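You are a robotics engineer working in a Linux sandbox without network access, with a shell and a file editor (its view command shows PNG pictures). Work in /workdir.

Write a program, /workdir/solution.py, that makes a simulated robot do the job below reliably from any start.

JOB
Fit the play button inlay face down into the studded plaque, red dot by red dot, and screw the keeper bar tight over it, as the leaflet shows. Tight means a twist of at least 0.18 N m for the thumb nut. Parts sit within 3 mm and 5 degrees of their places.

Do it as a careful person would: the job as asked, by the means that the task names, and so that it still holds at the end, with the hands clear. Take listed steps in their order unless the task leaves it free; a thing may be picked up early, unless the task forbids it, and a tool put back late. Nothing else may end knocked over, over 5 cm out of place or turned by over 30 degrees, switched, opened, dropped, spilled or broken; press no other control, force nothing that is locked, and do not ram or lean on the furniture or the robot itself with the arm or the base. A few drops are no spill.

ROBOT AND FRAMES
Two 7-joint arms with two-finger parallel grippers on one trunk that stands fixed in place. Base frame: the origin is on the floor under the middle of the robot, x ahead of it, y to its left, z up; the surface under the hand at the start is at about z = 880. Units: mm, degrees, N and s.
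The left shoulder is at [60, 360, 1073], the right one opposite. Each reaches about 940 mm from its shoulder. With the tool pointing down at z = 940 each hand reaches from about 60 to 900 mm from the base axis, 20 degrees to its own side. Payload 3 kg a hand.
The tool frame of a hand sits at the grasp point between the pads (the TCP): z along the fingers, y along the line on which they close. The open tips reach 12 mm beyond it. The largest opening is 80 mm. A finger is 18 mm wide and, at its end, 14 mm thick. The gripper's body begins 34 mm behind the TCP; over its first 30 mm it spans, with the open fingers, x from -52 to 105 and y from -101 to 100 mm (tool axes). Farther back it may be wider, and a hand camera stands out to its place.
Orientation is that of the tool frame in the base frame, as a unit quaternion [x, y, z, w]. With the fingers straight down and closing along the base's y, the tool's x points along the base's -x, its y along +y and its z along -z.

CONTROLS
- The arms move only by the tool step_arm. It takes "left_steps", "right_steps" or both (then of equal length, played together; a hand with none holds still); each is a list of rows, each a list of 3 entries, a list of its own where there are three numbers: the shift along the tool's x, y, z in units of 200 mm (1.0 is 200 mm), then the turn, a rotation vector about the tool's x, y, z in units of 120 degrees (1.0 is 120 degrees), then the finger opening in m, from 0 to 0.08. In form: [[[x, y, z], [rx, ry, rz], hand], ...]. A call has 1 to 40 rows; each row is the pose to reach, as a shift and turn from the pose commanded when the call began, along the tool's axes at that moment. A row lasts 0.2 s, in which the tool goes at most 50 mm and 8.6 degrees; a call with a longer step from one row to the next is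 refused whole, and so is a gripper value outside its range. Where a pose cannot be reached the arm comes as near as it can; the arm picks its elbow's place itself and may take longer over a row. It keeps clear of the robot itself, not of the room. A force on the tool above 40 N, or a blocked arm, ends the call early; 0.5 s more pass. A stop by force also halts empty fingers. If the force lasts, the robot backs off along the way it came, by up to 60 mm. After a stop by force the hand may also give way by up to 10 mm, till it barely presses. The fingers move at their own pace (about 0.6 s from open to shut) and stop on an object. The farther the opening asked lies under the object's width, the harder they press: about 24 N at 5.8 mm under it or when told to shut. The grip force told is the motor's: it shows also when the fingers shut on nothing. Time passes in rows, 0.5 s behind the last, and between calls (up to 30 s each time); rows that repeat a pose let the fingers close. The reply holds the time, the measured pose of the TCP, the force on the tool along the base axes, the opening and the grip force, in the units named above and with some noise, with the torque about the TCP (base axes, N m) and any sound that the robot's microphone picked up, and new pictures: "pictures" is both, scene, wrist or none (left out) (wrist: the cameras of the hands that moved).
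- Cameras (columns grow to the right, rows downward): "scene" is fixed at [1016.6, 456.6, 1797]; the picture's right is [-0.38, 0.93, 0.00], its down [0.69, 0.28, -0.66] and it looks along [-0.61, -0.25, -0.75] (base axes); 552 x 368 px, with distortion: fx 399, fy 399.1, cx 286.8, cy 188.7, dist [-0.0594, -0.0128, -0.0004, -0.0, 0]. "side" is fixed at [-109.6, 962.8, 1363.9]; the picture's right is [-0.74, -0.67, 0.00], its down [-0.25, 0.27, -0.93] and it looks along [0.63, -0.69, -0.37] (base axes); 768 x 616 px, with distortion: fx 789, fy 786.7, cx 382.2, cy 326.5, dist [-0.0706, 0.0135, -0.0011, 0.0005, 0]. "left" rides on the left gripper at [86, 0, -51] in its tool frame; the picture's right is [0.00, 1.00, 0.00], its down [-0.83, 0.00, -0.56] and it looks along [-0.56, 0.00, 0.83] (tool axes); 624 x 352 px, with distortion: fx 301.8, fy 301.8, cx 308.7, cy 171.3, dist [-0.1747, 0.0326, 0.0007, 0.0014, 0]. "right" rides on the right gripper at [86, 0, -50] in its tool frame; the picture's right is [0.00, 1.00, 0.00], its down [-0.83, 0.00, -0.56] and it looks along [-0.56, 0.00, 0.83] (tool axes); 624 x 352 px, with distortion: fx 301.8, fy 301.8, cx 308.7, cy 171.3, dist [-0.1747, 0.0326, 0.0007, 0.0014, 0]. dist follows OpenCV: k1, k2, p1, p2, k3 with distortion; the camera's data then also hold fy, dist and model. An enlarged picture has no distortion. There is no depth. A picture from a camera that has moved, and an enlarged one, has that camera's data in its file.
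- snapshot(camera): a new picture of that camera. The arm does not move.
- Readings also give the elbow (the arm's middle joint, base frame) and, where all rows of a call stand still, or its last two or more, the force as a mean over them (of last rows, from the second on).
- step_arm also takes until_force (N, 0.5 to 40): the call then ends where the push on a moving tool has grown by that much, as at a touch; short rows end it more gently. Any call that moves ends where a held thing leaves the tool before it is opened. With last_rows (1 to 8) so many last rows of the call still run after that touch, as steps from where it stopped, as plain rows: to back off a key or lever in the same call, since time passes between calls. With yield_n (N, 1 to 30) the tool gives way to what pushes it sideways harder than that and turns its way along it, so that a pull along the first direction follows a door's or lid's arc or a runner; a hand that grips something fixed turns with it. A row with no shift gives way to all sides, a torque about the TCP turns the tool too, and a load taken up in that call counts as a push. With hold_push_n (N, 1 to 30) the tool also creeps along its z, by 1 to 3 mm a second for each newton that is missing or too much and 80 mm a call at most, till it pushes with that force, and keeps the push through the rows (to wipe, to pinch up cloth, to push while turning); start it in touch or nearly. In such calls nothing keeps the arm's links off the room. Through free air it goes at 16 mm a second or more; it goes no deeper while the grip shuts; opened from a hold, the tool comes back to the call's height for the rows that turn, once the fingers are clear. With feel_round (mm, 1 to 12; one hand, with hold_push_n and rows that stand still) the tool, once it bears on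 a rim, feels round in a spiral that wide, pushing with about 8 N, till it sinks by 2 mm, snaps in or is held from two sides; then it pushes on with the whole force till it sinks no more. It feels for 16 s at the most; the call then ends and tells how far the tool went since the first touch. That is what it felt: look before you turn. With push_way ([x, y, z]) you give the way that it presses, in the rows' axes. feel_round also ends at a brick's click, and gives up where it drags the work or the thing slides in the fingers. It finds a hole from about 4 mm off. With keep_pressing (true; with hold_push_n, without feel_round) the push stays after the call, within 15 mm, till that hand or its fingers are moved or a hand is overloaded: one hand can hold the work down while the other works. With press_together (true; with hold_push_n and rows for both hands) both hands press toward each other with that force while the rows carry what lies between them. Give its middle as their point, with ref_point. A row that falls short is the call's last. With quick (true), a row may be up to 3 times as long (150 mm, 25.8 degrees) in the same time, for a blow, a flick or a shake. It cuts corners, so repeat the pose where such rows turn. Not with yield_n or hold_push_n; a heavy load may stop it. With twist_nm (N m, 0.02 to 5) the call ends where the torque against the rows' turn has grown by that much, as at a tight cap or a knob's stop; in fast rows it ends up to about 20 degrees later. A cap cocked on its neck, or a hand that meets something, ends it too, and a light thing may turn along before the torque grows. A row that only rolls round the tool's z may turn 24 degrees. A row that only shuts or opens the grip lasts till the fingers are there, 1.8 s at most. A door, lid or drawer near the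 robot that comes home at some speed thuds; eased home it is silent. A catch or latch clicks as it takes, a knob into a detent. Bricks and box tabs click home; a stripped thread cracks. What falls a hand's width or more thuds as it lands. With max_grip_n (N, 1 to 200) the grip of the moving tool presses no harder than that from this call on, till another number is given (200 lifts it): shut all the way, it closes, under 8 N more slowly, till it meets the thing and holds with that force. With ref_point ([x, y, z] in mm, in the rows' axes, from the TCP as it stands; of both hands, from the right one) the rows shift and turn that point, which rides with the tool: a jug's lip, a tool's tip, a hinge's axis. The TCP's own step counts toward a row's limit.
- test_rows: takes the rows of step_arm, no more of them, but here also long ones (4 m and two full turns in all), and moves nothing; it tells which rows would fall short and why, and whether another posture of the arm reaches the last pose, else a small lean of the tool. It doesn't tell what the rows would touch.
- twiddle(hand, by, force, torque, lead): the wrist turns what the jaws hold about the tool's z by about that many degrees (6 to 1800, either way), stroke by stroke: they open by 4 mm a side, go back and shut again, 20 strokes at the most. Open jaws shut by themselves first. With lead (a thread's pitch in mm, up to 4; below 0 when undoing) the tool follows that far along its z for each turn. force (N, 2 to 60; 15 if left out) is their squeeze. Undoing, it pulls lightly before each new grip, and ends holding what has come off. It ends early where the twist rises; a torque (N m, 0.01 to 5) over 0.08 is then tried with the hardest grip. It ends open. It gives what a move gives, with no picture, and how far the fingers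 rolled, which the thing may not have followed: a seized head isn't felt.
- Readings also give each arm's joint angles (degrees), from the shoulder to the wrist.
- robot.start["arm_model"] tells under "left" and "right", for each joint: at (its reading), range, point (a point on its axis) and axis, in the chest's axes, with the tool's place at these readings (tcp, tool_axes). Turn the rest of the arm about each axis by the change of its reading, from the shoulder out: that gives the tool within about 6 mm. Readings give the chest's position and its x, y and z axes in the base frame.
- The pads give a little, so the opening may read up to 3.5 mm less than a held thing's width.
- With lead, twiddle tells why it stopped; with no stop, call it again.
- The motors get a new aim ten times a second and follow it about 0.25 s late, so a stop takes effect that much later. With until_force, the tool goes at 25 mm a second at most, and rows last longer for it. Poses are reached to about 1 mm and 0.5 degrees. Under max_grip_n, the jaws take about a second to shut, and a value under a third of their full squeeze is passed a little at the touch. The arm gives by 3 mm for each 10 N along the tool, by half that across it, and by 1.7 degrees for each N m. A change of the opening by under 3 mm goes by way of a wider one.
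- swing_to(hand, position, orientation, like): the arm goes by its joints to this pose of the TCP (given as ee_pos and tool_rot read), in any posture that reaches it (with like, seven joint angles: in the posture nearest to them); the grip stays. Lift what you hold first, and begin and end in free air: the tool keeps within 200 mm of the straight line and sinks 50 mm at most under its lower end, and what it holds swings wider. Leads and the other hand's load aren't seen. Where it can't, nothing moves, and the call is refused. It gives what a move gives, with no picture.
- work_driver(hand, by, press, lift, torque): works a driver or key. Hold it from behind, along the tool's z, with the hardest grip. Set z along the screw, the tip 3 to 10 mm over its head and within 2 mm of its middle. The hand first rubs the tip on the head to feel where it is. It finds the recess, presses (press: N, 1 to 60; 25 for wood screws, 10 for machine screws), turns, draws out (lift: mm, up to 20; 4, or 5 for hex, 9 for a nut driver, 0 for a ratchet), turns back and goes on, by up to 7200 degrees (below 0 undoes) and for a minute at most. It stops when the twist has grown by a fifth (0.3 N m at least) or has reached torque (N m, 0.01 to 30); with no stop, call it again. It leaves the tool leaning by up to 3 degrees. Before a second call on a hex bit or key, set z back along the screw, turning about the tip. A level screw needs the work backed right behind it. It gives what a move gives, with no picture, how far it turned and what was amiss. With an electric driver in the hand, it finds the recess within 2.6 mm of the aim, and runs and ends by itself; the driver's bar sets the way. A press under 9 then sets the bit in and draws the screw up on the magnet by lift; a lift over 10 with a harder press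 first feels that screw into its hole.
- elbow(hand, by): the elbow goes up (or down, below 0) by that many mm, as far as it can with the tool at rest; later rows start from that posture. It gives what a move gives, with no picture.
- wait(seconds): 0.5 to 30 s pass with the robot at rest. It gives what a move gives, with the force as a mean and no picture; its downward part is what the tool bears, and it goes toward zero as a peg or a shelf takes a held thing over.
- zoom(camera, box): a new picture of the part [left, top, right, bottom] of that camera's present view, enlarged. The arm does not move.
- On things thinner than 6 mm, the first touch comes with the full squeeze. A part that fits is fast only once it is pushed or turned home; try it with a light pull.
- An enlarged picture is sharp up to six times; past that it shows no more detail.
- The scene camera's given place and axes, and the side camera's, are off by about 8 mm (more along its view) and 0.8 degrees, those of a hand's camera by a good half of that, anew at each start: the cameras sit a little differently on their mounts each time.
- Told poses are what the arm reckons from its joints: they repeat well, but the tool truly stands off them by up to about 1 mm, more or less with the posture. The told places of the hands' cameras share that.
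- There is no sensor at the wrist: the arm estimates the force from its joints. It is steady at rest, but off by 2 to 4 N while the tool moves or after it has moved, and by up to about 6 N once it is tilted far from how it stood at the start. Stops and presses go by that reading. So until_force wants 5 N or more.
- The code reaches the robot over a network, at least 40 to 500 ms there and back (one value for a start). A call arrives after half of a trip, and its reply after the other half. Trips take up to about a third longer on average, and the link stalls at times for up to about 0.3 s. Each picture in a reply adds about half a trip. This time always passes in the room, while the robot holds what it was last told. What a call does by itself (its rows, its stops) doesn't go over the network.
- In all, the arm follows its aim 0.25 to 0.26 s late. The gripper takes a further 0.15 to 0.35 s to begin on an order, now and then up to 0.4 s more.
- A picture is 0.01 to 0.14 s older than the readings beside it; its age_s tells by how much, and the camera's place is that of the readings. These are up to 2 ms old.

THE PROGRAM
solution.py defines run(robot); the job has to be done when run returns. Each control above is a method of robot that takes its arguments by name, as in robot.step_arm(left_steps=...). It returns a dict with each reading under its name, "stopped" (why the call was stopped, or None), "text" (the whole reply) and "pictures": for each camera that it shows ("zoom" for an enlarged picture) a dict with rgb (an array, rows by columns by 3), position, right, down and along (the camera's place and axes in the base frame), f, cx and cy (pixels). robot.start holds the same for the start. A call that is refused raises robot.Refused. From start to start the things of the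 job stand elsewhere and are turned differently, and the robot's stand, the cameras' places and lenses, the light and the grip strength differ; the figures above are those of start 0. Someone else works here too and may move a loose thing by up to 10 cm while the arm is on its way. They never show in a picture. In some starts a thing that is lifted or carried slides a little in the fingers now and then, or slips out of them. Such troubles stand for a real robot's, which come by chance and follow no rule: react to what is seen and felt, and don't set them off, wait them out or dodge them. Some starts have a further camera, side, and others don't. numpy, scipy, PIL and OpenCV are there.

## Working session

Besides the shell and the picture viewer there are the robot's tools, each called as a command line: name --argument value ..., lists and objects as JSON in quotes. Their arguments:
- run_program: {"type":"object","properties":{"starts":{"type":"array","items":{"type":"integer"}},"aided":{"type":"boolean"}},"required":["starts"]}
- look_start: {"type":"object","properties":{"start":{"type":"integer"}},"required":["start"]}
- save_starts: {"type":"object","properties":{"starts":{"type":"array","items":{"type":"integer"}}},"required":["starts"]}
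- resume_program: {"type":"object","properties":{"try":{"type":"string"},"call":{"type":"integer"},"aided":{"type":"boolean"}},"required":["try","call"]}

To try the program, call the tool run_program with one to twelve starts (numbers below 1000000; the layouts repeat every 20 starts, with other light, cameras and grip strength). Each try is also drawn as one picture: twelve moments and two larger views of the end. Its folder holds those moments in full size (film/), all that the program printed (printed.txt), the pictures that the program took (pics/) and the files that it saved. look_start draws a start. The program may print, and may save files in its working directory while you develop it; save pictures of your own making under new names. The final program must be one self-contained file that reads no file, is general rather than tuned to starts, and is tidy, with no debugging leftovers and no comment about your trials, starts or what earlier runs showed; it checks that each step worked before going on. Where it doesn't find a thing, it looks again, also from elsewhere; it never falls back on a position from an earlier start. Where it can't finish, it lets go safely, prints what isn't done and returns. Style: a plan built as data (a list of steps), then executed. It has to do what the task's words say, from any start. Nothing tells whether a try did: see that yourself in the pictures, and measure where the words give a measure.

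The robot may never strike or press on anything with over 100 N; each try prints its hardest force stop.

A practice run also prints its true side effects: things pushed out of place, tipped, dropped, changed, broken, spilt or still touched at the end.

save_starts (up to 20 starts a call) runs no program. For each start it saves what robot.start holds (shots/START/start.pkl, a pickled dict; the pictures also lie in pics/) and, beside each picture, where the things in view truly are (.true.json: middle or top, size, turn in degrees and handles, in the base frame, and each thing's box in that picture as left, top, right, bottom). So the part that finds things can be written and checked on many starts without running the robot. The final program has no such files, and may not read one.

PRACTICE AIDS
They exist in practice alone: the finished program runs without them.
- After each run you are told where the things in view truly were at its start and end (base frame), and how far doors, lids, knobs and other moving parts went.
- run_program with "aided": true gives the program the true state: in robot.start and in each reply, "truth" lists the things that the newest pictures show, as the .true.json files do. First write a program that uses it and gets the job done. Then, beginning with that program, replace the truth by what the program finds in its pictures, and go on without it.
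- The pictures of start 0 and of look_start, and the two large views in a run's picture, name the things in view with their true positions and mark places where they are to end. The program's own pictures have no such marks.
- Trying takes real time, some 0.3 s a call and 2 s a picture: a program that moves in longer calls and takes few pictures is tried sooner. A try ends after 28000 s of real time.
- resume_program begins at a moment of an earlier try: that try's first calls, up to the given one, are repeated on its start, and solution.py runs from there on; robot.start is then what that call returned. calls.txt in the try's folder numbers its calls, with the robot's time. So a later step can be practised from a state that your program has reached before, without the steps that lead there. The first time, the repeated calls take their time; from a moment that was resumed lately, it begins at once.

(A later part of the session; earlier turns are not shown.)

run_program --starts '[42,43,45,46,47,48,49,50,52,53,55,56]' --aided true

```text
start 42: the program ran to its end; ended at 635 s after 402 calls; force stops 0; side effects: none; picture: runs/014_start42/film.png
truly, at the start (base frame, mm): play button inlay middle [555.0, 145.0, 908.0], turned -90.0 degrees; keeper bar middle [644.0, -226.0, 899.0], turned 165.0 degrees; thumb nut middle [473.0, -238.0, 901.0], turned 30.0 degrees; thumb nut middle [490.0, -326.0, 886.0], turned 78.0 degrees; studded plaque middle [555.0, -30.0, 918.0], turned -90.0 degrees; button kit board middle [555.0, -30.0, 892.0], turned -90.0 degrees; mixing cup middle [725.0, 65.0, 908.0], turned -90.0 degrees; paint pyramid middle [626.0, -480.0, 903.0], turned -91.0 degrees; painted plaque middle [689.0, -523.0, 936.0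], turned -90.0 degrees; glue gun switch middle [893.0, 115.0, 1001.0], slid to 0.0 (shut 0.0, open 8.0); resin mould middle [740.0, 225.0, 888.0], turned -90.0 degrees; hot glue gun middle [874.0, 115.0, 949.0], turned 180.0 degrees; glue gun trigger middle [879.0, 115.0, 935.0], slid to -0.0 (shut 0.0, open 10.0); paint pyramid middle [643.0, -585.0, 903.0], turned -79.0 degrees; lid middle [900.0, 235.0, 1008.0], turned -80.0 degrees; paint pyramid middle [748.0, -470.0, 903.0], turned -52.0 degrees
truly, at the end (base frame, mm): play button inlay middle [580.0, -30.0, 910.0], turned -91.0 degrees; keeper bar middle [579.0, -30.0, 920.0], turned -91.0 degrees; thumb nut middle [579.0, -88.0, 931.0], turned -165.0 degrees; thumb nut middle [581.0, 26.0, 931.0], turned 107.0 degrees; play button leaflet middle [559.0, 480.0, 1013.0], turned -95.0 degrees; paint pyramid middle [626.0, -480.0, 903.0], turned -91.0 degrees; painted plaque middle [689.0, -523.0, 936.0], turned -90.0 degrees; lid middle [735.0, 535.0, 936.0], turned -90.0 degrees; paint pyramid middle [643.0, -585.0, 903.0], turned -79.0 degrees; paint pyramid middle [748.0, -470.0, 903.0], turned -52.0 degrees; glitter jar middle [735.0, 535.0, 909.0], turned -90.0 degrees
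truly, parts that move: glue gun switch slides from 0 (shut) to 8 (open) mm: 0 at the start, 0 to 0 on the way, 0 at the end; glue gun trigger slides from 0 (shut) to 10 (open) mm: -0 at the start, -0 to -0 on the way, -0 at the end

twists ['0.23', '0.22', '0.28'] t 635.1 cpu 28

start 43: the program ran to its end; ended at 530 s after 324 calls; force stops 0; side effects: none; picture: runs/014_start43/film.png
truly, at the start (base frame, mm): play button inlay middle [505.0, 95.0, 908.0], turned -90.0 degrees; keeper bar middle [552.0, -216.0, 899.0], turned -17.0 degrees; thumb nut middle [402.0, -274.0, 901.0], turned 118.0 degrees; thumb nut middle [524.0, -354.0, 886.0], turned -40.0 degrees; glue gun switch middle [843.0, 65.0, 1001.0], slid to 0.0 (shut 0.0, open 8.0); mixing cup middle [675.0, 15.0, 908.0], turned -90.0 degrees; lid middle [850.0, 185.0, 1008.0], turned -80.0 degrees; paint pyramid middle [576.0, -530.0, 903.0], turned -91.0 degrees; hot glue gun middle [824.0, 65.0, 949.0], turned 180.0 degrees; glue gun trigger middle [829.0, 65.0, 935.0], slid to -0.0 (shut 0.0, open 10.0); resin mould middle [690.0, 175.0, 888.0], turned -90.0 degrees; studded plaque middle [505.0, -80.0, 918.0], turned -90.0 degrees; painted plaque middle [639.0, -573.0, 936.0], turned -90.0 degrees; button kit board middle [505.0, -80.0, 892.0], turned -90.0 degrees; resin bottle middle [850.0, 185.0, 946.0], turned -80.0 degrees; paint pyramid middle [698.0, -520.0, 903.0], turned -52.0 degrees
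truly, at the end (base frame, mm): play button inlay middle [529.0, -80.0, 910.0], turned -91.0 degrees; keeper bar middle [529.0, -79.0, 920.0], turned -91.0 degrees; thumb nut middle [530.0, -23.0, 931.0], turned 150.0 degrees; thumb nut middle [529.0, -137.0, 931.0], turned 133.0 degrees; play button leaflet middle [506.0, 417.0, 1013.0], turned -90.0 degrees; lid middle [685.0, 485.0, 936.0], turned -90.0 degrees; paint pyramid middle [576.0, -530.0, 903.0], turned -91.0 degrees; painted plaque middle [639.0, -573.0, 936.0], turned -90.0 degrees; glitter jar middle [685.0, 485.0, 909.0], turned -90.0 degrees; paint pyramid middle [698.0, -520.0, 903.0], turned -52.0 degrees; paint pyramid middle [593.0, -635.0, 903.0], turned -79.0 degrees; resin scale tare button middle [679.0, 575.0, 899.0], slid to -0.0 (shut 0.0, open 2.0)
truly, parts that move: glue gun switch slides from 0 (shut) to 8 (open) mm: 0 at the start, 0 to 0 on the way, 0 at the end; glue gun trigger slides from 0 (shut) to 10 (open) mm: -0 at the start, -0 to -0 on the way, -0 at the end; resin scale tare button slides from 0 (shut) to 2 (open) mm: -0 at the start, -0 to -0 on the way, -0 at the end
[99s] the keeper bar is no longer where it was; trying again
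twists ['0.31', '0.22', '0.27'] t 529.5 cpu 27

start 45: the program ran to its end; ended at 436 s after 274 calls; force stops 0; side effects: none; picture: runs/014_start45/film.png
truly, at the start (base frame, mm): play button inlay middle [505.0, 195.0, 908.0], turned -90.0 degrees; keeper bar middle [505.0, -115.0, 899.0], turned 0.0 degrees; thumb nut middle [401.0, -170.0, 901.0], turned -68.0 degrees; thumb nut middle [568.0, -239.0, 901.0], turned -34.0 degrees; glue gun switch middle [843.0, 165.0, 1001.0], slid to 0.0 (shut 0.0, open 8.0); lid middle [850.0, 285.0, 1008.0], turned -80.0 degrees; mixing cup middle [675.0, 115.0, 908.0], turned -90.0 degrees; hot glue gun middle [824.0, 165.0, 949.0], turned 180.0 degrees; glue gun trigger middle [829.0, 165.0, 935.0], slid to -0.0 (shut 0.0, open 10.0); resin mould middle [690.0, 275.0, 888.0], turned -90.0 degrees; resin bottle middle [850.0, 285.0, 946.0], turned -80.0 degrees; paint pyramid middle [576.0, -430.0, 903.0], turned -91.0 degrees; studded plaque middle [505.0, 20.0, 918.0], turned -90.0 degrees; painted plaque middle [639.0, -473.0, 936.0], turned -90.0 degrees; button kit board middle [505.0, 20.0, 892.0], turned -90.0 degrees; paint pyramid middle [697.0, -420.0, 903.0], turned -52.0 degrees
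truly, at the end (base frame, mm): play button inlay middle [530.0, 20.0, 910.0], turned -91.0 degrees; keeper bar middle [529.0, 21.0, 920.0], turned 89.0 degrees; thumb nut middle [529.0, -37.0, 931.0], turned 89.0 degrees; thumb nut middle [531.0, 77.0, 931.0], turned -15.0 degrees; play button leaflet middle [511.0, 532.0, 1013.0], turned -98.0 degrees; painted plaque middle [639.0, -473.0, 936.0], turned -90.0 degrees; paint pyramid middle [576.0, -430.0, 903.0], turned -91.0 degrees; paint pyramid middle [593.0, -535.0, 903.0], turned -79.0 degrees; paint pyramid middle [697.0, -420.0, 903.0], turned -52.0 degrees; lid middle [685.0, 585.0, 936.0], turned -90.0 degrees; resin mould middle [690.0, 275.0, 888.0], turned -90.0 degrees; paint pyramid middle [717.0, -534.0, 903.0], turned -82.0 degrees; glitter jar middle [685.0, 585.0, 909.0], turned -90.0 degrees
truly, parts that move: glue gun switch slides from 0 (shut) to 8 (open) mm: 0 at the start, 0 to 0 on the way, 0 at the end; glue gun trigger slides from 0 (shut) to 10 (open) mm: -0 at the start, -0 to -0 on the way, -0 at the end

twists ['0.35', '0.30', '0.39'] t 436.2 cpu 26

start 46: the program ran to its end; ended at 553 s after 292 calls; force stops 0; side effects: none; picture: runs/014_start46/film.png
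truly, at the start (base frame, mm): play button inlay middle [655.0, 195.0, 908.0], turned -90.0 degrees; keeper bar middle [655.0, -115.0, 899.0], turned 0.0 degrees; thumb nut middle [758.0, -257.0, 886.0], turned 5.0 degrees; thumb nut middle [570.0, -180.0, 901.0], turned -55.0 degrees; play button leaflet middle [648.0, 512.0, 1013.0], turned -87.0 degrees; studded plaque middle [655.0, 20.0, 918.0], turned -90.0 degrees; paint pyramid middle [726.0, -430.0, 903.0], turned -91.0 degrees; resin mould middle [840.0, 275.0, 888.0], turned -90.0 degrees; mixing cup middle [825.0, 115.0, 908.0], turned -90.0 degrees; button kit board middle [655.0, 20.0, 892.0], turned -90.0 degrees; painted plaque middle [789.0, -473.0, 936.0], turned -90.0 degrees; paint pyramid middle [743.0, -535.0, 903.0], turned -79.0 degrees; lid middle [1000.0, 285.0, 1008.0], turned -80.0 degrees; glue gun switch middle [993.0, 165.0, 1001.0], slid to 0.0 (shut 0.0, open 8.0); paint pyramid middle [847.0, -420.0, 903.0], turned -52.0 degrees; glue gun trigger middle [979.0, 165.0, 935.0], slid to -0.0 (shut 0.0, open 10.0)
truly, at the end (base frame, mm): play button inlay middle [680.0, 20.0, 910.0], turned -91.0 degrees; keeper bar middle [679.0, 21.0, 920.0], turned -91.0 degrees; thumb nut middle [679.0, -37.0, 931.0], turned -101.0 degrees; thumb nut middle [681.0, 77.0, 931.0], turned -40.0 degrees; play button leaflet middle [652.0, 515.0, 1013.0], turned -86.0 degrees; paint pyramid middle [726.0, -430.0, 903.0], turned -91.0 degrees; painted plaque middle [789.0, -473.0, 936.0], turned -90.0 degrees
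truly, parts that move: glue gun switch slides from 0 (shut) to 8 (open) mm: 0 at the start, 0 to 0 on the way, 0 at the end; glue gun trigger slides from 0 (shut) to 10 (open) mm: -0 at the start, -0 to -0 on the way, -0 at the end

twists ['0.43', '0.23', '0.45'] t 553.1 cpu 23

start 47: the program ran to its end; ended at 484 s after 314 calls; force stops 0; side effects: none; picture: runs/014_start47/film.png
truly, at the start (base frame, mm): play button inlay middle [655.0, 145.0, 908.0], turned -90.0 degrees; keeper bar middle [694.0, -184.0, 899.0], turned 9.0 degrees; thumb nut middle [603.0, -333.0, 886.0], turned -147.0 degrees; thumb nut middle [535.0, -273.0, 890.0], turned 91.0 degrees; studded plaque middle [655.0, -30.0, 918.0], turned -90.0 degrees; button kit board middle [655.0, -30.0, 892.0], turned -90.0 degrees; mixing cup middle [825.0, 65.0, 908.0], turned -90.0 degrees; resin mould middle [840.0, 225.0, 888.0], turned -90.0 degrees; glue gun switch middle [993.0, 115.0, 1001.0], slid to 0.0 (shut 0.0, open 8.0); paint pyramid middle [726.0, -480.0, 903.0], turned -91.0 degrees; hot glue gun middle [974.0, 115.0, 949.0], turned 180.0 degrees; glue gun trigger middle [979.0, 115.0, 935.0], slid to -0.0 (shut 0.0, open 10.0); lid middle [1000.0, 235.0, 1008.0], turned -80.0 degrees; painted plaque middle [789.0, -523.0, 936.0], turned -90.0 degrees; play button leaflet middle [659.0, 461.0, 1013.0], turned -88.0 degrees; cork mat middle [900.0, -125.0, 882.0], turned -89.0 degrees
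truly, at the end (base frame, mm): play button inlay middle [680.0, -31.0, 910.0], turned -91.0 degrees; keeper bar middle [679.0, -31.0, 920.0], turned 89.0 degrees; thumb nut middle [681.0, 26.0, 931.0], turned -111.0 degrees; thumb nut middle [679.0, -88.0, 931.0], turned -180.0 degrees; play button leaflet middle [662.0, 465.0, 1013.0], turned -87.0 degrees; paint pyramid middle [726.0, -480.0, 903.0], turned -91.0 degrees
truly, parts that move: glue gun switch slides from 0 (shut) to 8 (open) mm: 0 at the start, 0 to 0 on the way, 0 at the end; glue gun trigger slides from 0 (shut) to 10 (open) mm: -0 at the start, -0 to -0 on the way, -0 at the end
[260s] the thumb nut is no longer where it was; trying again
twists ['0.30', '0.24', '0.32'] t 483.5 cpu 28

start 48: the program ran to its end; ended at 466 s after 288 calls; force stops 0; side effects: none; picture: runs/014_start48/film.png
truly, at the start (base frame, mm): play button inlay middle [605.0, 145.0, 908.0], turned -90.0 degrees; keeper bar middle [654.0, -258.0, 899.0], turned -94.0 degrees; thumb nut middle [729.0, -242.0, 886.0], turned -74.0 degrees; thumb nut middle [549.0, -333.0, 886.0], turned 48.0 degrees; studded plaque middle [605.0, -30.0, 918.0], turned -90.0 degrees; button kit board middle [605.0, -30.0, 892.0], turned -90.0 degrees; mixing cup middle [775.0, 65.0, 908.0], turned -90.0 degrees; resin mould middle [790.0, 225.0, 888.0], turned -90.0 degrees; paint pyramid middle [676.0, -480.0, 903.0], turned -91.0 degrees; play button leaflet middle [633.0, 521.0, 1013.0], turned -93.0 degrees; painted plaque middle [739.0, -523.0, 936.0], turned -90.0 degrees
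truly, at the end (base frame, mm): play button inlay middle [629.0, -30.0, 910.0], turned -91.0 degrees; keeper bar middle [628.0, -30.0, 920.0], turned -91.0 degrees; thumb nut middle [629.0, -87.0, 931.0], turned 18.0 degrees; thumb nut middle [630.0, 27.0, 931.0], turned 90.0 degrees; play button leaflet middle [633.0, 521.0, 1013.0], turned -93.0 degrees; paint pyramid middle [676.0, -480.0, 903.0], turned -91.0 degrees; painted plaque middle [739.0, -523.0, 936.0], turned -90.0 degrees; paint pyramid middle [693.0, -585.0, 903.0], turned -79.0 degrees
truly, parts that move: glue gun switch slides from 0 (shut) to 8 (open) mm: 0 at the start, 0 to 0 on the way, 0 at the end; glue gun trigger slides from 0 (shut) to 10 (open) mm: -0 at the start, -0 to -0 on the way, -0 at the end

twists ['0.31', '0.34', '0.26'] t 465.6 cpu 23

start 49: the program ran to its end; ended at 705 s after 376 calls; force stops 0; side effects: none; picture: runs/014_start49/film.png
truly, at the start (base frame, mm): play button inlay middle [505.0, 245.0, 908.0], turned -90.0 degrees; keeper bar middle [505.0, -65.0, 899.0], turned 0.0 degrees; thumb nut middle [496.0, -200.0, 892.0], turned 22.0 degrees; thumb nut middle [428.0, 185.0, 901.0], turned -60.0 degrees; mixing cup middle [675.0, 165.0, 908.0], turned -90.0 degrees; studded plaque middle [505.0, 70.0, 918.0], turned -90.0 degrees; resin mould middle [690.0, 325.0, 888.0], turned -90.0 degrees; button kit board middle [505.0, 70.0, 892.0], turned -90.0 degrees; cork mat middle [750.0, -25.0, 882.0], turned -88.0 degrees; glue gun switch middle [843.0, 215.0, 1001.0], slid to 0.0 (shut 0.0, open 8.0); paint pyramid middle [576.0, -380.0, 903.0], turned -91.0 degrees; lid middle [850.0, 335.0, 1008.0], turned -80.0 degrees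; hot glue gun middle [824.0, 215.0, 949.0], turned 180.0 degrees; paint pyramid middle [698.0, -370.0, 903.0], turned -52.0 degrees; glue gun trigger middle [829.0, 215.0, 935.0], slid to -0.0 (shut 0.0, open 10.0); painted plaque middle [639.0, -423.0, 936.0], turned -90.0 degrees
truly, at the end (base frame, mm): play button inlay middle [530.0, 68.0, 910.0], turned -90.0 degrees; keeper bar middle [529.0, 68.0, 920.0], turned -90.0 degrees; thumb nut middle [496.0, -200.0, 892.0], turned 22.0 degrees; thumb nut middle [529.0, 12.0, 932.0], turned -2.0 degrees; painted plaque middle [639.0, -423.0, 936.0], turned -90.0 degrees; play button leaflet middle [497.0, 610.0, 1013.0], turned -89.0 degrees; paint pyramid middle [576.0, -380.0, 903.0], turned -91.0 degrees; paint pyramid middle [593.0, -485.0, 903.0], turned -79.0 degrees; paint pyramid middle [698.0, -370.0, 903.0], turned -52.0 degrees; resin mould middle [690.0, 325.0, 888.0], turned -90.0 degrees; paint pyramid middle [717.0, -484.0, 903.0], turned -82.0 degrees; lid middle [685.0, 635.0, 936.0], turned -90.0 degrees; lid middle [850.0, 335.0, 1008.0], turned -80.0 degrees
truly, parts that move: glue gun switch slides from 0 (shut) to 8 (open) mm: 0 at the start, 0 to 0 on the way, 0 at the end; glue gun trigger slides from 0 (shut) to 10 (open) mm: -0 at the start, -0 to -0 on the way, -0 at the end
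[266s] the thumb nut is no longer where it was; trying again
[305s] the thumb nut is no longer where it was; trying again
[344s] the thumb nut is no longer where it was; trying again
[383s] the thumb nut is no longer where it was; trying again
[424s] the thumb nut is no longer where it was; trying again
[462s] the thumb nut is no longer where it was; trying again
[501s] the thumb nut is no longer where it was; trying again
[540s] the thumb nut is no longer where it was; trying again
[580s] the thumb nut is no longer where it was; trying again
[619s] the thumb nut is no longer where it was; trying again
[657s] the thumb nut is no longer where it was; trying again
[696s] the thumb nut is no longer where it was; trying again
[699s] Stopped: the thumb nut could not be put in place. Not done: put a nut on the left stud; tighten the left nut; tighten the right nut; try the left nut again; check the work
twists [] t 705.3 cpu 37

start 50: the program ran to its end; ended at 639 s after 388 calls; force stops 0; side effects: none; picture: runs/014_start50/film.png
truly, at the start (base frame, mm): play button inlay middle [455.0, 245.0, 908.0], turned -90.0 degrees; keeper bar middle [354.0, -112.0, 899.0], turned -98.0 degrees; thumb nut middle [580.0, 48.0, 887.0], turned 56.0 degrees; thumb nut middle [468.0, -151.0, 901.0], turned 137.0 degrees; glue gun switch middle [793.0, 215.0, 1001.0], slid to 0.0 (shut 0.0, open 8.0); paint pyramid middle [526.0, -380.0, 903.0], turned -91.0 degrees; lid middle [800.0, 335.0, 1008.0], turned -80.0 degrees; mixing cup middle [625.0, 165.0, 908.0], turned -90.0 degrees; painted plaque middle [589.0, -423.0, 936.0], turned -90.0 degrees; hot glue gun middle [774.0, 215.0, 949.0], turned 180.0 degrees; glue gun trigger middle [779.0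, 215.0, 935.0], slid to -0.0 (shut 0.0, open 10.0); resin mould middle [640.0, 325.0, 888.0], turned -90.0 degrees; paint pyramid middle [648.0, -370.0, 903.0], turned -52.0 degrees; studded plaque middle [455.0, 70.0, 918.0], turned -90.0 degrees; resin bottle middle [800.0, 335.0, 946.0], turned -80.0 degrees; paint pyramid middle [543.0, -485.0, 903.0], turned -79.0 degrees
truly, at the end (base frame, mm): play button inlay middle [480.0, 69.0, 910.0], turned -91.0 degrees; keeper bar middle [479.0, 70.0, 920.0], turned -91.0 degrees; thumb nut middle [481.0, 127.0, 931.0], turned 26.0 degrees; thumb nut middle [479.0, 13.0, 931.0], turned -73.0 degrees; painted plaque middle [589.0, -423.0, 936.0], turned -90.0 degrees; paint pyramid middle [526.0, -380.0, 903.0], turned -91.0 degrees; paint pyramid middle [543.0, -485.0, 903.0], turned -79.0 degrees; play button leaflet middle [449.0, 623.0, 1013.0], turned -94.0 degrees; paint pyramid middle [648.0, -370.0, 903.0], turned -52.0 degrees; paint pyramid middle [667.0, -484.0, 903.0], turned -82.0 degrees; lid middle [800.0, 335.0, 1008.0], turned -80.0 degrees; resin mould middle [640.0, 325.0, 888.0], turned -90.0 degrees; lid middle [635.0, 635.0, 936.0], turned -90.0 degrees; glue gun switch middle [793.0, 215.0, 1001.0], slid to 0.0 (shut 0.0, open 8.0); mixing cup middle [625.0, 165.0, 908.0], turned -90.0 degrees; glitter jar middle [635.0, 635.0, 909.0], turned -90.0 degrees
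truly, parts that move: glue gun switch slides from 0 (shut) to 8 (open) mm: 0 at the start, 0 to 0 on the way, 0 at the end; glue gun trigger slides from 0 (shut) to 10 (open) mm: -0 at the start, -0 to -0 on the way, -0 at the end
[242s] the thumb nut is no longer where it was; trying again
[269s] the thumb nut is no longer where it was; trying again
[296s] the thumb nut is no longer where it was; trying again
[323s] the thumb nut is no longer where it was; trying again
[350s] the thumb nut is no longer where it was; trying again
[375s] the thumb nut is no longer where it was; trying again
[403s] the thumb nut is no longer where it was; trying again
[430s] the thumb nut is no longer where it was; trying again
twists ['0.24', '0.31', '0.24'] t 639.4 cpu 39

start 52: the program ran to its end; ended at 728 s after 485 calls; force stops 0; side effects: none; picture: runs/014_start52/film.png
truly, at the start (base frame, mm): play button inlay middle [605.0, 195.0, 908.0], turned -90.0 degrees; keeper bar middle [668.0, -197.0, 899.0], turned -159.0 degrees; thumb nut middle [708.0, -99.0, 901.0], turned 104.0 degrees; thumb nut middle [485.0, -200.0, 890.0], turned 92.0 degrees; paint pyramid middle [676.0, -430.0, 903.0], turned -91.0 degrees; painted plaque middle [739.0, -473.0, 936.0], turned -90.0 degrees; mixing cup middle [775.0, 115.0, 908.0], turned -90.0 degrees; studded plaque middle [605.0, 20.0, 918.0], turned -90.0 degrees; paint pyramid middle [798.0, -420.0, 903.0], turned -52.0 degrees; resin mould middle [790.0, 275.0, 888.0], turned -90.0 degrees; button kit board middle [605.0, 20.0, 892.0], turned -90.0 degrees; glue gun switch middle [943.0, 165.0, 1001.0], slid to 0.0 (shut 0.0, open 8.0); lid middle [950.0, 285.0, 1008.0], turned -80.0 degrees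; paint pyramid middle [693.0, -535.0, 903.0], turned -79.0 degrees; hot glue gun middle [924.0, 165.0, 949.0], turned 180.0 degrees; glue gun trigger middle [929.0, 165.0, 935.0], slid to -0.0 (shut 0.0, open 10.0)
truly, at the end (base frame, mm): play button inlay middle [630.0, 18.0, 910.0], turned -91.0 degrees; keeper bar middle [629.0, 18.0, 920.0], turned -91.0 degrees; thumb nut middle [629.0, -39.0, 931.0], turned -133.0 degrees; thumb nut middle [631.0, 75.0, 931.0], turned 31.0 degrees; play button leaflet middle [608.0, 542.0, 1013.0], turned -88.0 degrees; paint pyramid middle [676.0, -430.0, 903.0], turned -91.0 degrees; painted plaque middle [739.0, -473.0, 936.0], turned -90.0 degrees; paint pyramid middle [693.0, -535.0, 903.0], turned -79.0 degrees
truly, parts that move: glue gun switch slides from 0 (shut) to 8 (open) mm: 0 at the start, 0 to 0 on the way, 0 at the end; glue gun trigger slides from 0 (shut) to 10 (open) mm: -0 at the start, -0 to -0 on the way, -0 at the end
[104s] the keeper bar left the fingers; trying again
[201s] the thumb nut left the fingers; trying again
twists ['0.27', '0.25', '0.25'] t 728.2 cpu 37

start 53: the program ran to its end; ended at 496 s after 308 calls; force stops 0; side effects: none; picture: runs/014_start53/film.png
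truly, at the start (base frame, mm): play button inlay middle [505.0, 145.0, 908.0], turned -90.0 degrees; keeper bar middle [505.0, -165.0, 899.0], turned 0.0 degrees; thumb nut middle [416.0, -261.0, 901.0], turned -45.0 degrees; thumb nut middle [571.0, -309.0, 886.0], turned -23.0 degrees; mixing cup middle [675.0, 65.0, 908.0], turned -90.0 degrees; glue gun switch middle [843.0, 115.0, 1001.0], slid to 0.0 (shut 0.0, open 8.0); studded plaque middle [505.0, -30.0, 918.0], turned -90.0 degrees; lid middle [850.0, 235.0, 1008.0], turned -80.0 degrees; hot glue gun middle [824.0, 115.0, 949.0], turned 180.0 degrees; resin mould middle [690.0, 225.0, 888.0], turned -90.0 degrees; button kit board middle [505.0, -30.0, 892.0], turned -90.0 degrees; glue gun trigger middle [829.0, 115.0, 935.0], slid to -0.0 (shut 0.0, open 10.0); paint pyramid middle [576.0, -480.0, 903.0], turned -91.0 degrees; painted plaque middle [639.0, -523.0, 936.0], turned -90.0 degrees; resin bottle middle [850.0, 235.0, 946.0], turned -80.0 degrees; paint pyramid middle [698.0, -470.0, 903.0], turned -52.0 degrees
truly, at the end (base frame, mm): play button inlay middle [530.0, -31.0, 910.0], turned -91.0 degrees; keeper bar middle [529.0, -30.0, 920.0], turned 89.0 degrees; thumb nut middle [531.0, 27.0, 931.0], turned -28.0 degrees; thumb nut middle [529.0, -87.0, 931.0], turned 159.0 degrees; play button leaflet middle [501.0, 502.0, 1013.0], turned -92.0 degrees; painted plaque middle [639.0, -523.0, 936.0], turned -90.0 degrees; paint pyramid middle [576.0, -480.0, 903.0], turned -91.0 degrees; lid middle [685.0, 535.0, 936.0], turned -90.0 degrees; paint pyramid middle [593.0, -585.0, 903.0], turned -79.0 degrees; paint pyramid middle [698.0, -470.0, 903.0], turned -52.0 degrees; glitter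 jar middle [685.0, 535.0, 909.0], turned -90.0 degrees
truly, parts that move: glue gun switch slides from 0 (shut) to 8 (open) mm: 0 at the start, 0 to 0 on the way, 0 at the end; glue gun trigger slides from 0 (shut) to 10 (open) mm: -0 at the start, -0 to -0 on the way, -0 at the end
[96s] the keeper bar is no longer where it was; trying again
twists ['0.22', '0.24', '0.24'] t 495.7 cpu 27

start 55: the program ran to its end; ended at 541 s after 286 calls; force stops 0; side effects: none; picture: runs/014_start55/film.png
truly, at the start (base frame, mm): play button inlay middle [605.0, 245.0, 908.0], turned -90.0 degrees; keeper bar middle [553.0, -119.0, 899.0], turned -115.0 degrees; thumb nut middle [595.0, 174.0, 901.0], turned 96.0 degrees; thumb nut middle [660.0, -43.0, 901.0], turned 157.0 degrees; play button leaflet middle [609.0, 607.0, 1013.0], turned -91.0 degrees; paint pyramid middle [676.0, -380.0, 903.0], turned -91.0 degrees; painted plaque middle [739.0, -423.0, 936.0], turned -90.0 degrees; paint pyramid middle [798.0, -370.0, 903.0], turned -52.0 degrees; resin mould middle [790.0, 325.0, 888.0], turned -90.0 degrees; paint pyramid middle [693.0, -485.0, 903.0], turned -79.0 degrees; cork mat middle [850.0, -25.0, 882.0], turned -89.0 degrees; studded plaque middle [605.0, 70.0, 918.0], turned -90.0 degrees; lid middle [785.0, 635.0, 936.0], turned -90.0 degrees; paint pyramid middle [817.0, -484.0, 903.0], turned -82.0 degrees; mixing cup middle [775.0, 165.0, 908.0], turned -90.0 degrees; button kit board middle [605.0, 70.0, 892.0], turned -90.0 degrees
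truly, at the end (base frame, mm): play button inlay middle [630.0, 69.0, 910.0], turned -91.0 degrees; keeper bar middle [629.0, 70.0, 920.0], turned -91.0 degrees; thumb nut middle [631.0, 127.0, 931.0], turned -53.0 degrees; thumb nut middle [630.0, 13.0, 931.0], turned 162.0 degrees; play button leaflet middle [609.0, 607.0, 1013.0], turned -91.0 degrees; paint pyramid middle [676.0, -380.0, 903.0], turned -91.0 degrees; painted plaque middle [739.0, -423.0, 936.0], turned -90.0 degrees; paint pyramid middle [693.0, -485.0, 903.0], turned -79.0 degrees
truly, parts that move: glue gun switch slides from 0 (shut) to 8 (open) mm: 0 at the start, 0 to 0 on the way, 0 at the end; glue gun trigger slides from 0 (shut) to 10 (open) mm: -0 at the start, -0 to -0 on the way, -0 at the end

twists ['0.30', '0.24', '0.34'] t 541.0 cpu 25

start 56: the program ran to its end; ended at 461 s after 299 calls; force stops 0; side effects: none; picture: runs/014_start56/film.png
truly, at the start (base frame, mm): play button inlay middle [605.0, 95.0, 908.0], turned -90.0 degrees; keeper bar middle [637.0, -274.0, 899.0], turned -170.0 degrees; thumb nut middle [503.0, -305.0, 901.0], turned -136.0 degrees; thumb nut middle [624.0, -350.0, 890.0], turned 140.0 degrees; studded plaque middle [605.0, -80.0, 918.0], turned -90.0 degrees; button kit board middle [605.0, -80.0, 892.0], turned -90.0 degrees; mixing cup middle [775.0, 15.0, 908.0], turned -90.0 degrees; paint pyramid middle [676.0, -530.0, 903.0], turned -91.0 degrees; painted plaque middle [739.0, -573.0, 936.0], turned -90.0 degrees; resin mould middle [790.0, 175.0, 888.0], turned -90.0 degrees
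truly, at the end (base frame, mm): play button inlay middle [630.0, -80.0, 910.0], turned -91.0 degrees; keeper bar middle [629.0, -79.0, 920.0], turned -91.0 degrees; thumb nut middle [629.0, -137.0, 931.0], turned 44.0 degrees; thumb nut middle [631.0, -23.0, 931.0], turned 168.0 degrees; play button leaflet middle [620.0, 441.0, 1013.0], turned -86.0 degrees; paint pyramid middle [676.0, -530.0, 903.0], turned -91.0 degrees; painted plaque middle [739.0, -573.0, 936.0], turned -90.0 degrees; lid middle [785.0, 485.0, 936.0], turned -90.0 degrees
truly, parts that move: glue gun switch slides from 0 (shut) to 8 (open) mm: 0 at the start, 0 to 0 on the way, 0 at the end; glue gun trigger slides from 0 (shut) to 10 (open) mm: -0 at the start, -0 to -0 on the way, -0 at the end

twists ['0.31', '0.50', '0.37'] t 461.4 cpu 27
```

```bash
cd /workdir && ./LL runs/014_start49 240 270 | cut -c1-170; echo; ./LL runs/014_start50 222 245 | cut -c1-170; ./LL runs/014_start50 432 490 | grep -v scan | cut -c1-170
```

```text
139 find>inspect>tr r 242.7 [516.3, -154.3, 1002.5] yaw 60 tl 16 Fz 1.5 op 34.7 0.0 
   TRUE [('nut', [496, -200, 892], 22, 56), ('nut', [529, 12, 932], -2, 0)]
   scan nut [(1.21, [495, -200], 0)]
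141 find>inspect>tr r 244.7 [494, -195.3, 1013.7] yaw 60 tl 8 Fz 1.9 op 34.7 0.1 
   scan nut [(1.27, [495, -204], 0)]
   FIT32 c142 find>inspect nut [ 495.9 -199.5  892.4] yaw -89.9 tilt 57.7 q 0.82 s 81
   FIT33 c142 find>inspect nut [ 496.  -202.7  894.3] yaw -89.9 tilt 123.7 q 0.51 s 47
143 pick>use>park>tr r 249.0 [478.6, -100.4, 1250.3] yaw -0 tl 0 Fz 0.7 op 34.7 0.2 
144 pick>use>park>move r 251.4 [477.8, -400.2, 1251.1] yaw -0 tl 0 Fz 0.8 op 34.7 0.1 
145 pick>use>move l 253.9 [479.3, 100.1, 1250] yaw 0 tl 0 Fz 0.5 op 59.4 0.1 
146 pick>tr l 257.2 [497.7, -205, 973.3] yaw -89 tl 0 Fz 1.5 op 37.3 0.2 
147 pick>feel l 260.1 [498.6, -205.3, 923.7] yaw -89 tl 0 Fz 0.4 op 37.3 0.0 
   FIT34 c148 pick>confirm nut [ 495.8 -198.6  892.2] yaw -90.1 tilt 57.5 q 0.50 s 20
149 pick>settle>move l 261.9 [498.1, -204.4, 923.8] yaw -89 tl 0 Fz 1.6 op 37.3 0.0 
150 pick>settle>move l 263.1 [496.5, -204.4, 923.8] yaw -89 tl 0 Fz 1.7 op 37.3 0.0 
151 pick>feel l 266.0 [496.4, -204.3, 900.8] yaw -89 tl 0 Fz 1.8 op 37.3 0.0 
   FIT35 c152 pick>confirm nut [ 495.8 -198.8  892.1] yaw -89.8 tilt 57.6 q 0.39 s 9
## the nut is no longer where it was; trying again
153 let_go l 269.1 [497.1, -204.4, 973.4] yaw -89 tl 0 Fz 2.2 op 37.3 0.1 

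136 find>inspect>tr r 224.8 [529.3, 54.3, 1026.2] yaw 132 tl 12 Fz 0.6 op 34.7 0.0 
137 find>inspect>tr r 226.2 [533.1, 69.9, 1001.2] yaw 150 tl 16 Fz 0 op 34.7 0.1 
   TRUE [('nut', [580, 48, 887], 56, 4), ('nut', [481, 13, 932], -3, 0)]
   scan nut [(1.11, [582, 47], 0)]
139 find>inspect>tr r 227.7 [575.9, 49.6, 1014.6] yaw 150 tl 8 Fz 0.9 op 34.7 0.1 
   scan nut [(0.76, [580, 45], 0)]
   FIT32 c140 find>inspect nut [580.6  47.5 887.3] yaw 0.2 tilt 5.8 q 0.80 s 76
   FIT33 c140 find>inspect nut [579.7  48.  888.9] yaw 0.5 tilt 173.6 q 0.54 s 47
141 pick>tr r 234.6 [581.1, 48.1, 972.2] yaw 0 tl 0 Fz 1.1 op 37.8 0.0 
142 pick>feel r 237.8 [581.5, 48.3, 913.7] yaw 0 tl 0 Fz 1.6 op 37.8 0.1 
   FIT34 c143 pick>confirm nut [580.3  47.5 887.2] yaw 0.3 tilt 5.7 q 0.62 s 24
144 pick>settle>move r 239.1 [581.5, 48.3, 913.6] yaw 0 tl 0 Fz 1 op 37.8 0.0 
145 pick>settle>move r 240.1 [579.9, 48.4, 913.4] yaw 0 tl 0 Fz 0.2 op 37.8 0.1 
146 pick>feel r 242.3 [580, 48.5, 897.4] yaw 0 tl 0 Fz 1.5 op 37.8 0.1 
   TRUE [('nut', [580, 48, 887], 56, 3), ('nut', [481, 13, 932], -3, 0)]
   FIT35 c147 pick>confirm nut [580.2  47.6 887.1] yaw 0.2 tilt 5.6 q 0.42 s 9
## the nut is no longer where it was; trying again
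254 let_go r 432.8 [580.3, 47.7, 972] yaw 1 tl 1 Fz -1.1 op 37.8 0.0 
255 find>survey>tr r 434.7 [505.8, -62.4, 1195.4] yaw 1 tl 19 Fz 0.1 op 37.8 0.1 
   TRUE [('nut', [580, 48, 887], 56, 4), ('nut', [481, 13, 932], -3, 0)]
257 find>inspect>tr r 439.8 [529.9, 52.1, 1025.7] yaw 132 tl 12 Fz 0.8 op 37.8 0.2 
258 find>inspect>tr r 441.2 [532.3, 69, 1001.5] yaw 151 tl 16 Fz 0.2 op 37.8 0.1 
260 find>inspect>tr r 442.7 [576, 49.1, 1013.5] yaw 151 tl 8 Fz 0.8 op 37.8 0.0 
   FIT64 c261 find>inspect nut [580.5  47.9 886.1] yaw 0.2 tilt 5.2 q 0.79 s 73
   FIT65 c261 find>inspect nut [579.8  48.2 888.4] yaw 0.4 tilt 175.4 q 0.53 s 45
262 pick>tr r 448.9 [580.5, 48, 971.4] yaw 1 tl 1 Fz 1.5 op 37.8 0.0 
263 pick>feel r 452.1 [581, 48.9, 911.9] yaw 1 tl 1 Fz 2.7 op 37.8 0.1 
   FIT66 c264 pick>confirm nut [581.4  47.7 886.2] yaw 0.3 tilt 5.2 q 0.63 s 25
265 pick>settle>move r 453.4 [581.7, 48.2, 911.6] yaw 1 tl 1 Fz 2.4 op 37.8 0.0 
266 pick>feel r 455.6 [582.4, 48.9, 897.8] yaw 1 tl 1 Fz 3 op 37.8 0.1 ["ST 8  FORCE
267 pick>move r 456.6 [582, 49, 898.7] yaw 1 tl 1 Fz 1.2 op 37.8 0.0 
   FIT67 c268 pick>confirm nut [581.3  47.7 886.2] yaw 0.3 tilt 5.0 q 0.51 s 16
269 pick>take>fingers r 458.1 [582, 49, 898.8] yaw 1 tl 1 Fz -0.5 op 25.4 21.2 
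270 pick>move r 459.3 [582.3, 48.7, 910.7] yaw 1 tl 1 Fz 0.2 op 25.4 20.9 
271 pick>tr r 460.7 [582, 48.6, 972.5] yaw 1 tl 1 Fz -1.2 op 25.4 21.0 
   TRUE [('nut', [580, 48, 960], 56, 4), ('nut', [481, 13, 932], -3, 0)]
   FIT68 c272 measure_load nut [580.5  48.5 960.1] yaw 0.8 tilt 3.5 q 0.73 s 33
273 insert>tr r 464.3 [479.8, 128.1, 972] yaw 91 tl 3 Fz 2.6 op 25.4 20.7 
   TRUE [('nut', [480, 126, 960], 146, 1), ('nut', [481, 13, 932], -3, 0)]
   FIT69 c274 insert>measure_load nut [480.1 126.1 959.7] yaw 90.8 tilt 0.5 q 0.80 s 38
   TRUE [('nut', [480, 126, 961], 146, 1), ('nut', [481, 13, 932], -3, 0)]
   FIT70 c275 insert>measure_plaque plaque [481.3  69.3 913.8] yaw 0.1 tilt 0.1 q 0.92 s 73
276 insert>settle>move r 465.8 [480.3, 127.7, 963.7] yaw 91 tl 3 Fz 1.1 op 25.4 20.8 
277 insert>feel r 469.0 [480.4, 128.6, 949] yaw 91 tl 3 Fz 1.2 op 25.4 21.0 ["ST 13  FORCE
278 insert>fingers r 470.4 [480.4, 128.5, 948.9] yaw 91 tl 3 Fz 1.7 op 34.3 0.0 
279 insert>tr r 471.4 [480.7, 128.7, 972.1] yaw 91 tl 3 Fz -0.3 op 34.3 0.0 
   TRUE [('nut', [480, 126, 937], 146, 0), ('nut', [480, 12, 932], -3, 0)]
   FIT71 c280 measure_plaque plaque [481.   69.2 914. ] yaw 0.2 tilt 0.1 q 0.90 s 71
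   FIT72 c281 measure_seat nut [480.8 126.2 937. ] yaw 0.2 tilt 0.2 q 0.85 s 42
## done: put a nut on the left stud
282 tighten>gap>tr r 472.9 [481.1, 125.6, 972.2] yaw 91 tl 0 Fz 0.5 op 34.3 0.0 
   FIT73 c283 tighten>gap>measure_plaque plaque [481.2  69.  914.1] yaw 0.2 tilt 0.1 q 0.89 s 72
   FIT74 c284 tighten>gap>measure_seat nut [481.  126.  936.9] yaw 0.2 tilt 0.3 q 0.83 s 40
285 tighten>straddle>tr r 477.6 [480.9, 125.9, 972.5] yaw -135 tl 1 Fz 1 op 34.3 0.1 
286 tighten>straddle>settle>move r 478.6 [480.6, 126.1, 962.5] yaw -135 tl 1 Fz 0.7 op 34.3 0.0 
287 tighten>straddle>feel r 480.2 [480.7, 126.1, 946.1] yaw -135 tl 1 Fz 1.8 op 34.3 0.1 
288 tighten>screw>stroke>take>fingers r 481.4 [480.8, 126.1, 946.2] yaw -135 tl 1 Fz 1.6 op 25.0 20.7 
289 tighten>screw>stroke>roll r 484.2 [480.6, 126.4, 945.8] yaw -35 tl 0 Fz 0.5 op 24.2 20.9 
290 tighten>screw>stroke>fingers r 485.4 [481, 126, 945.8] yaw -35 tl 0 Fz 0 op 34.3 0.1 
291 tighten>screw>roll r 488.1 [480.3, 125.6, 946.3] yaw -134 tl 1 Fz -0.4 op 34.3 0.1 
292 tighten>screw>stroke>take>fingers r 489.3 [480.7, 125.8, 945.3] yaw -135 tl 0 Fz 0.6 op 25.0 20.9 
```

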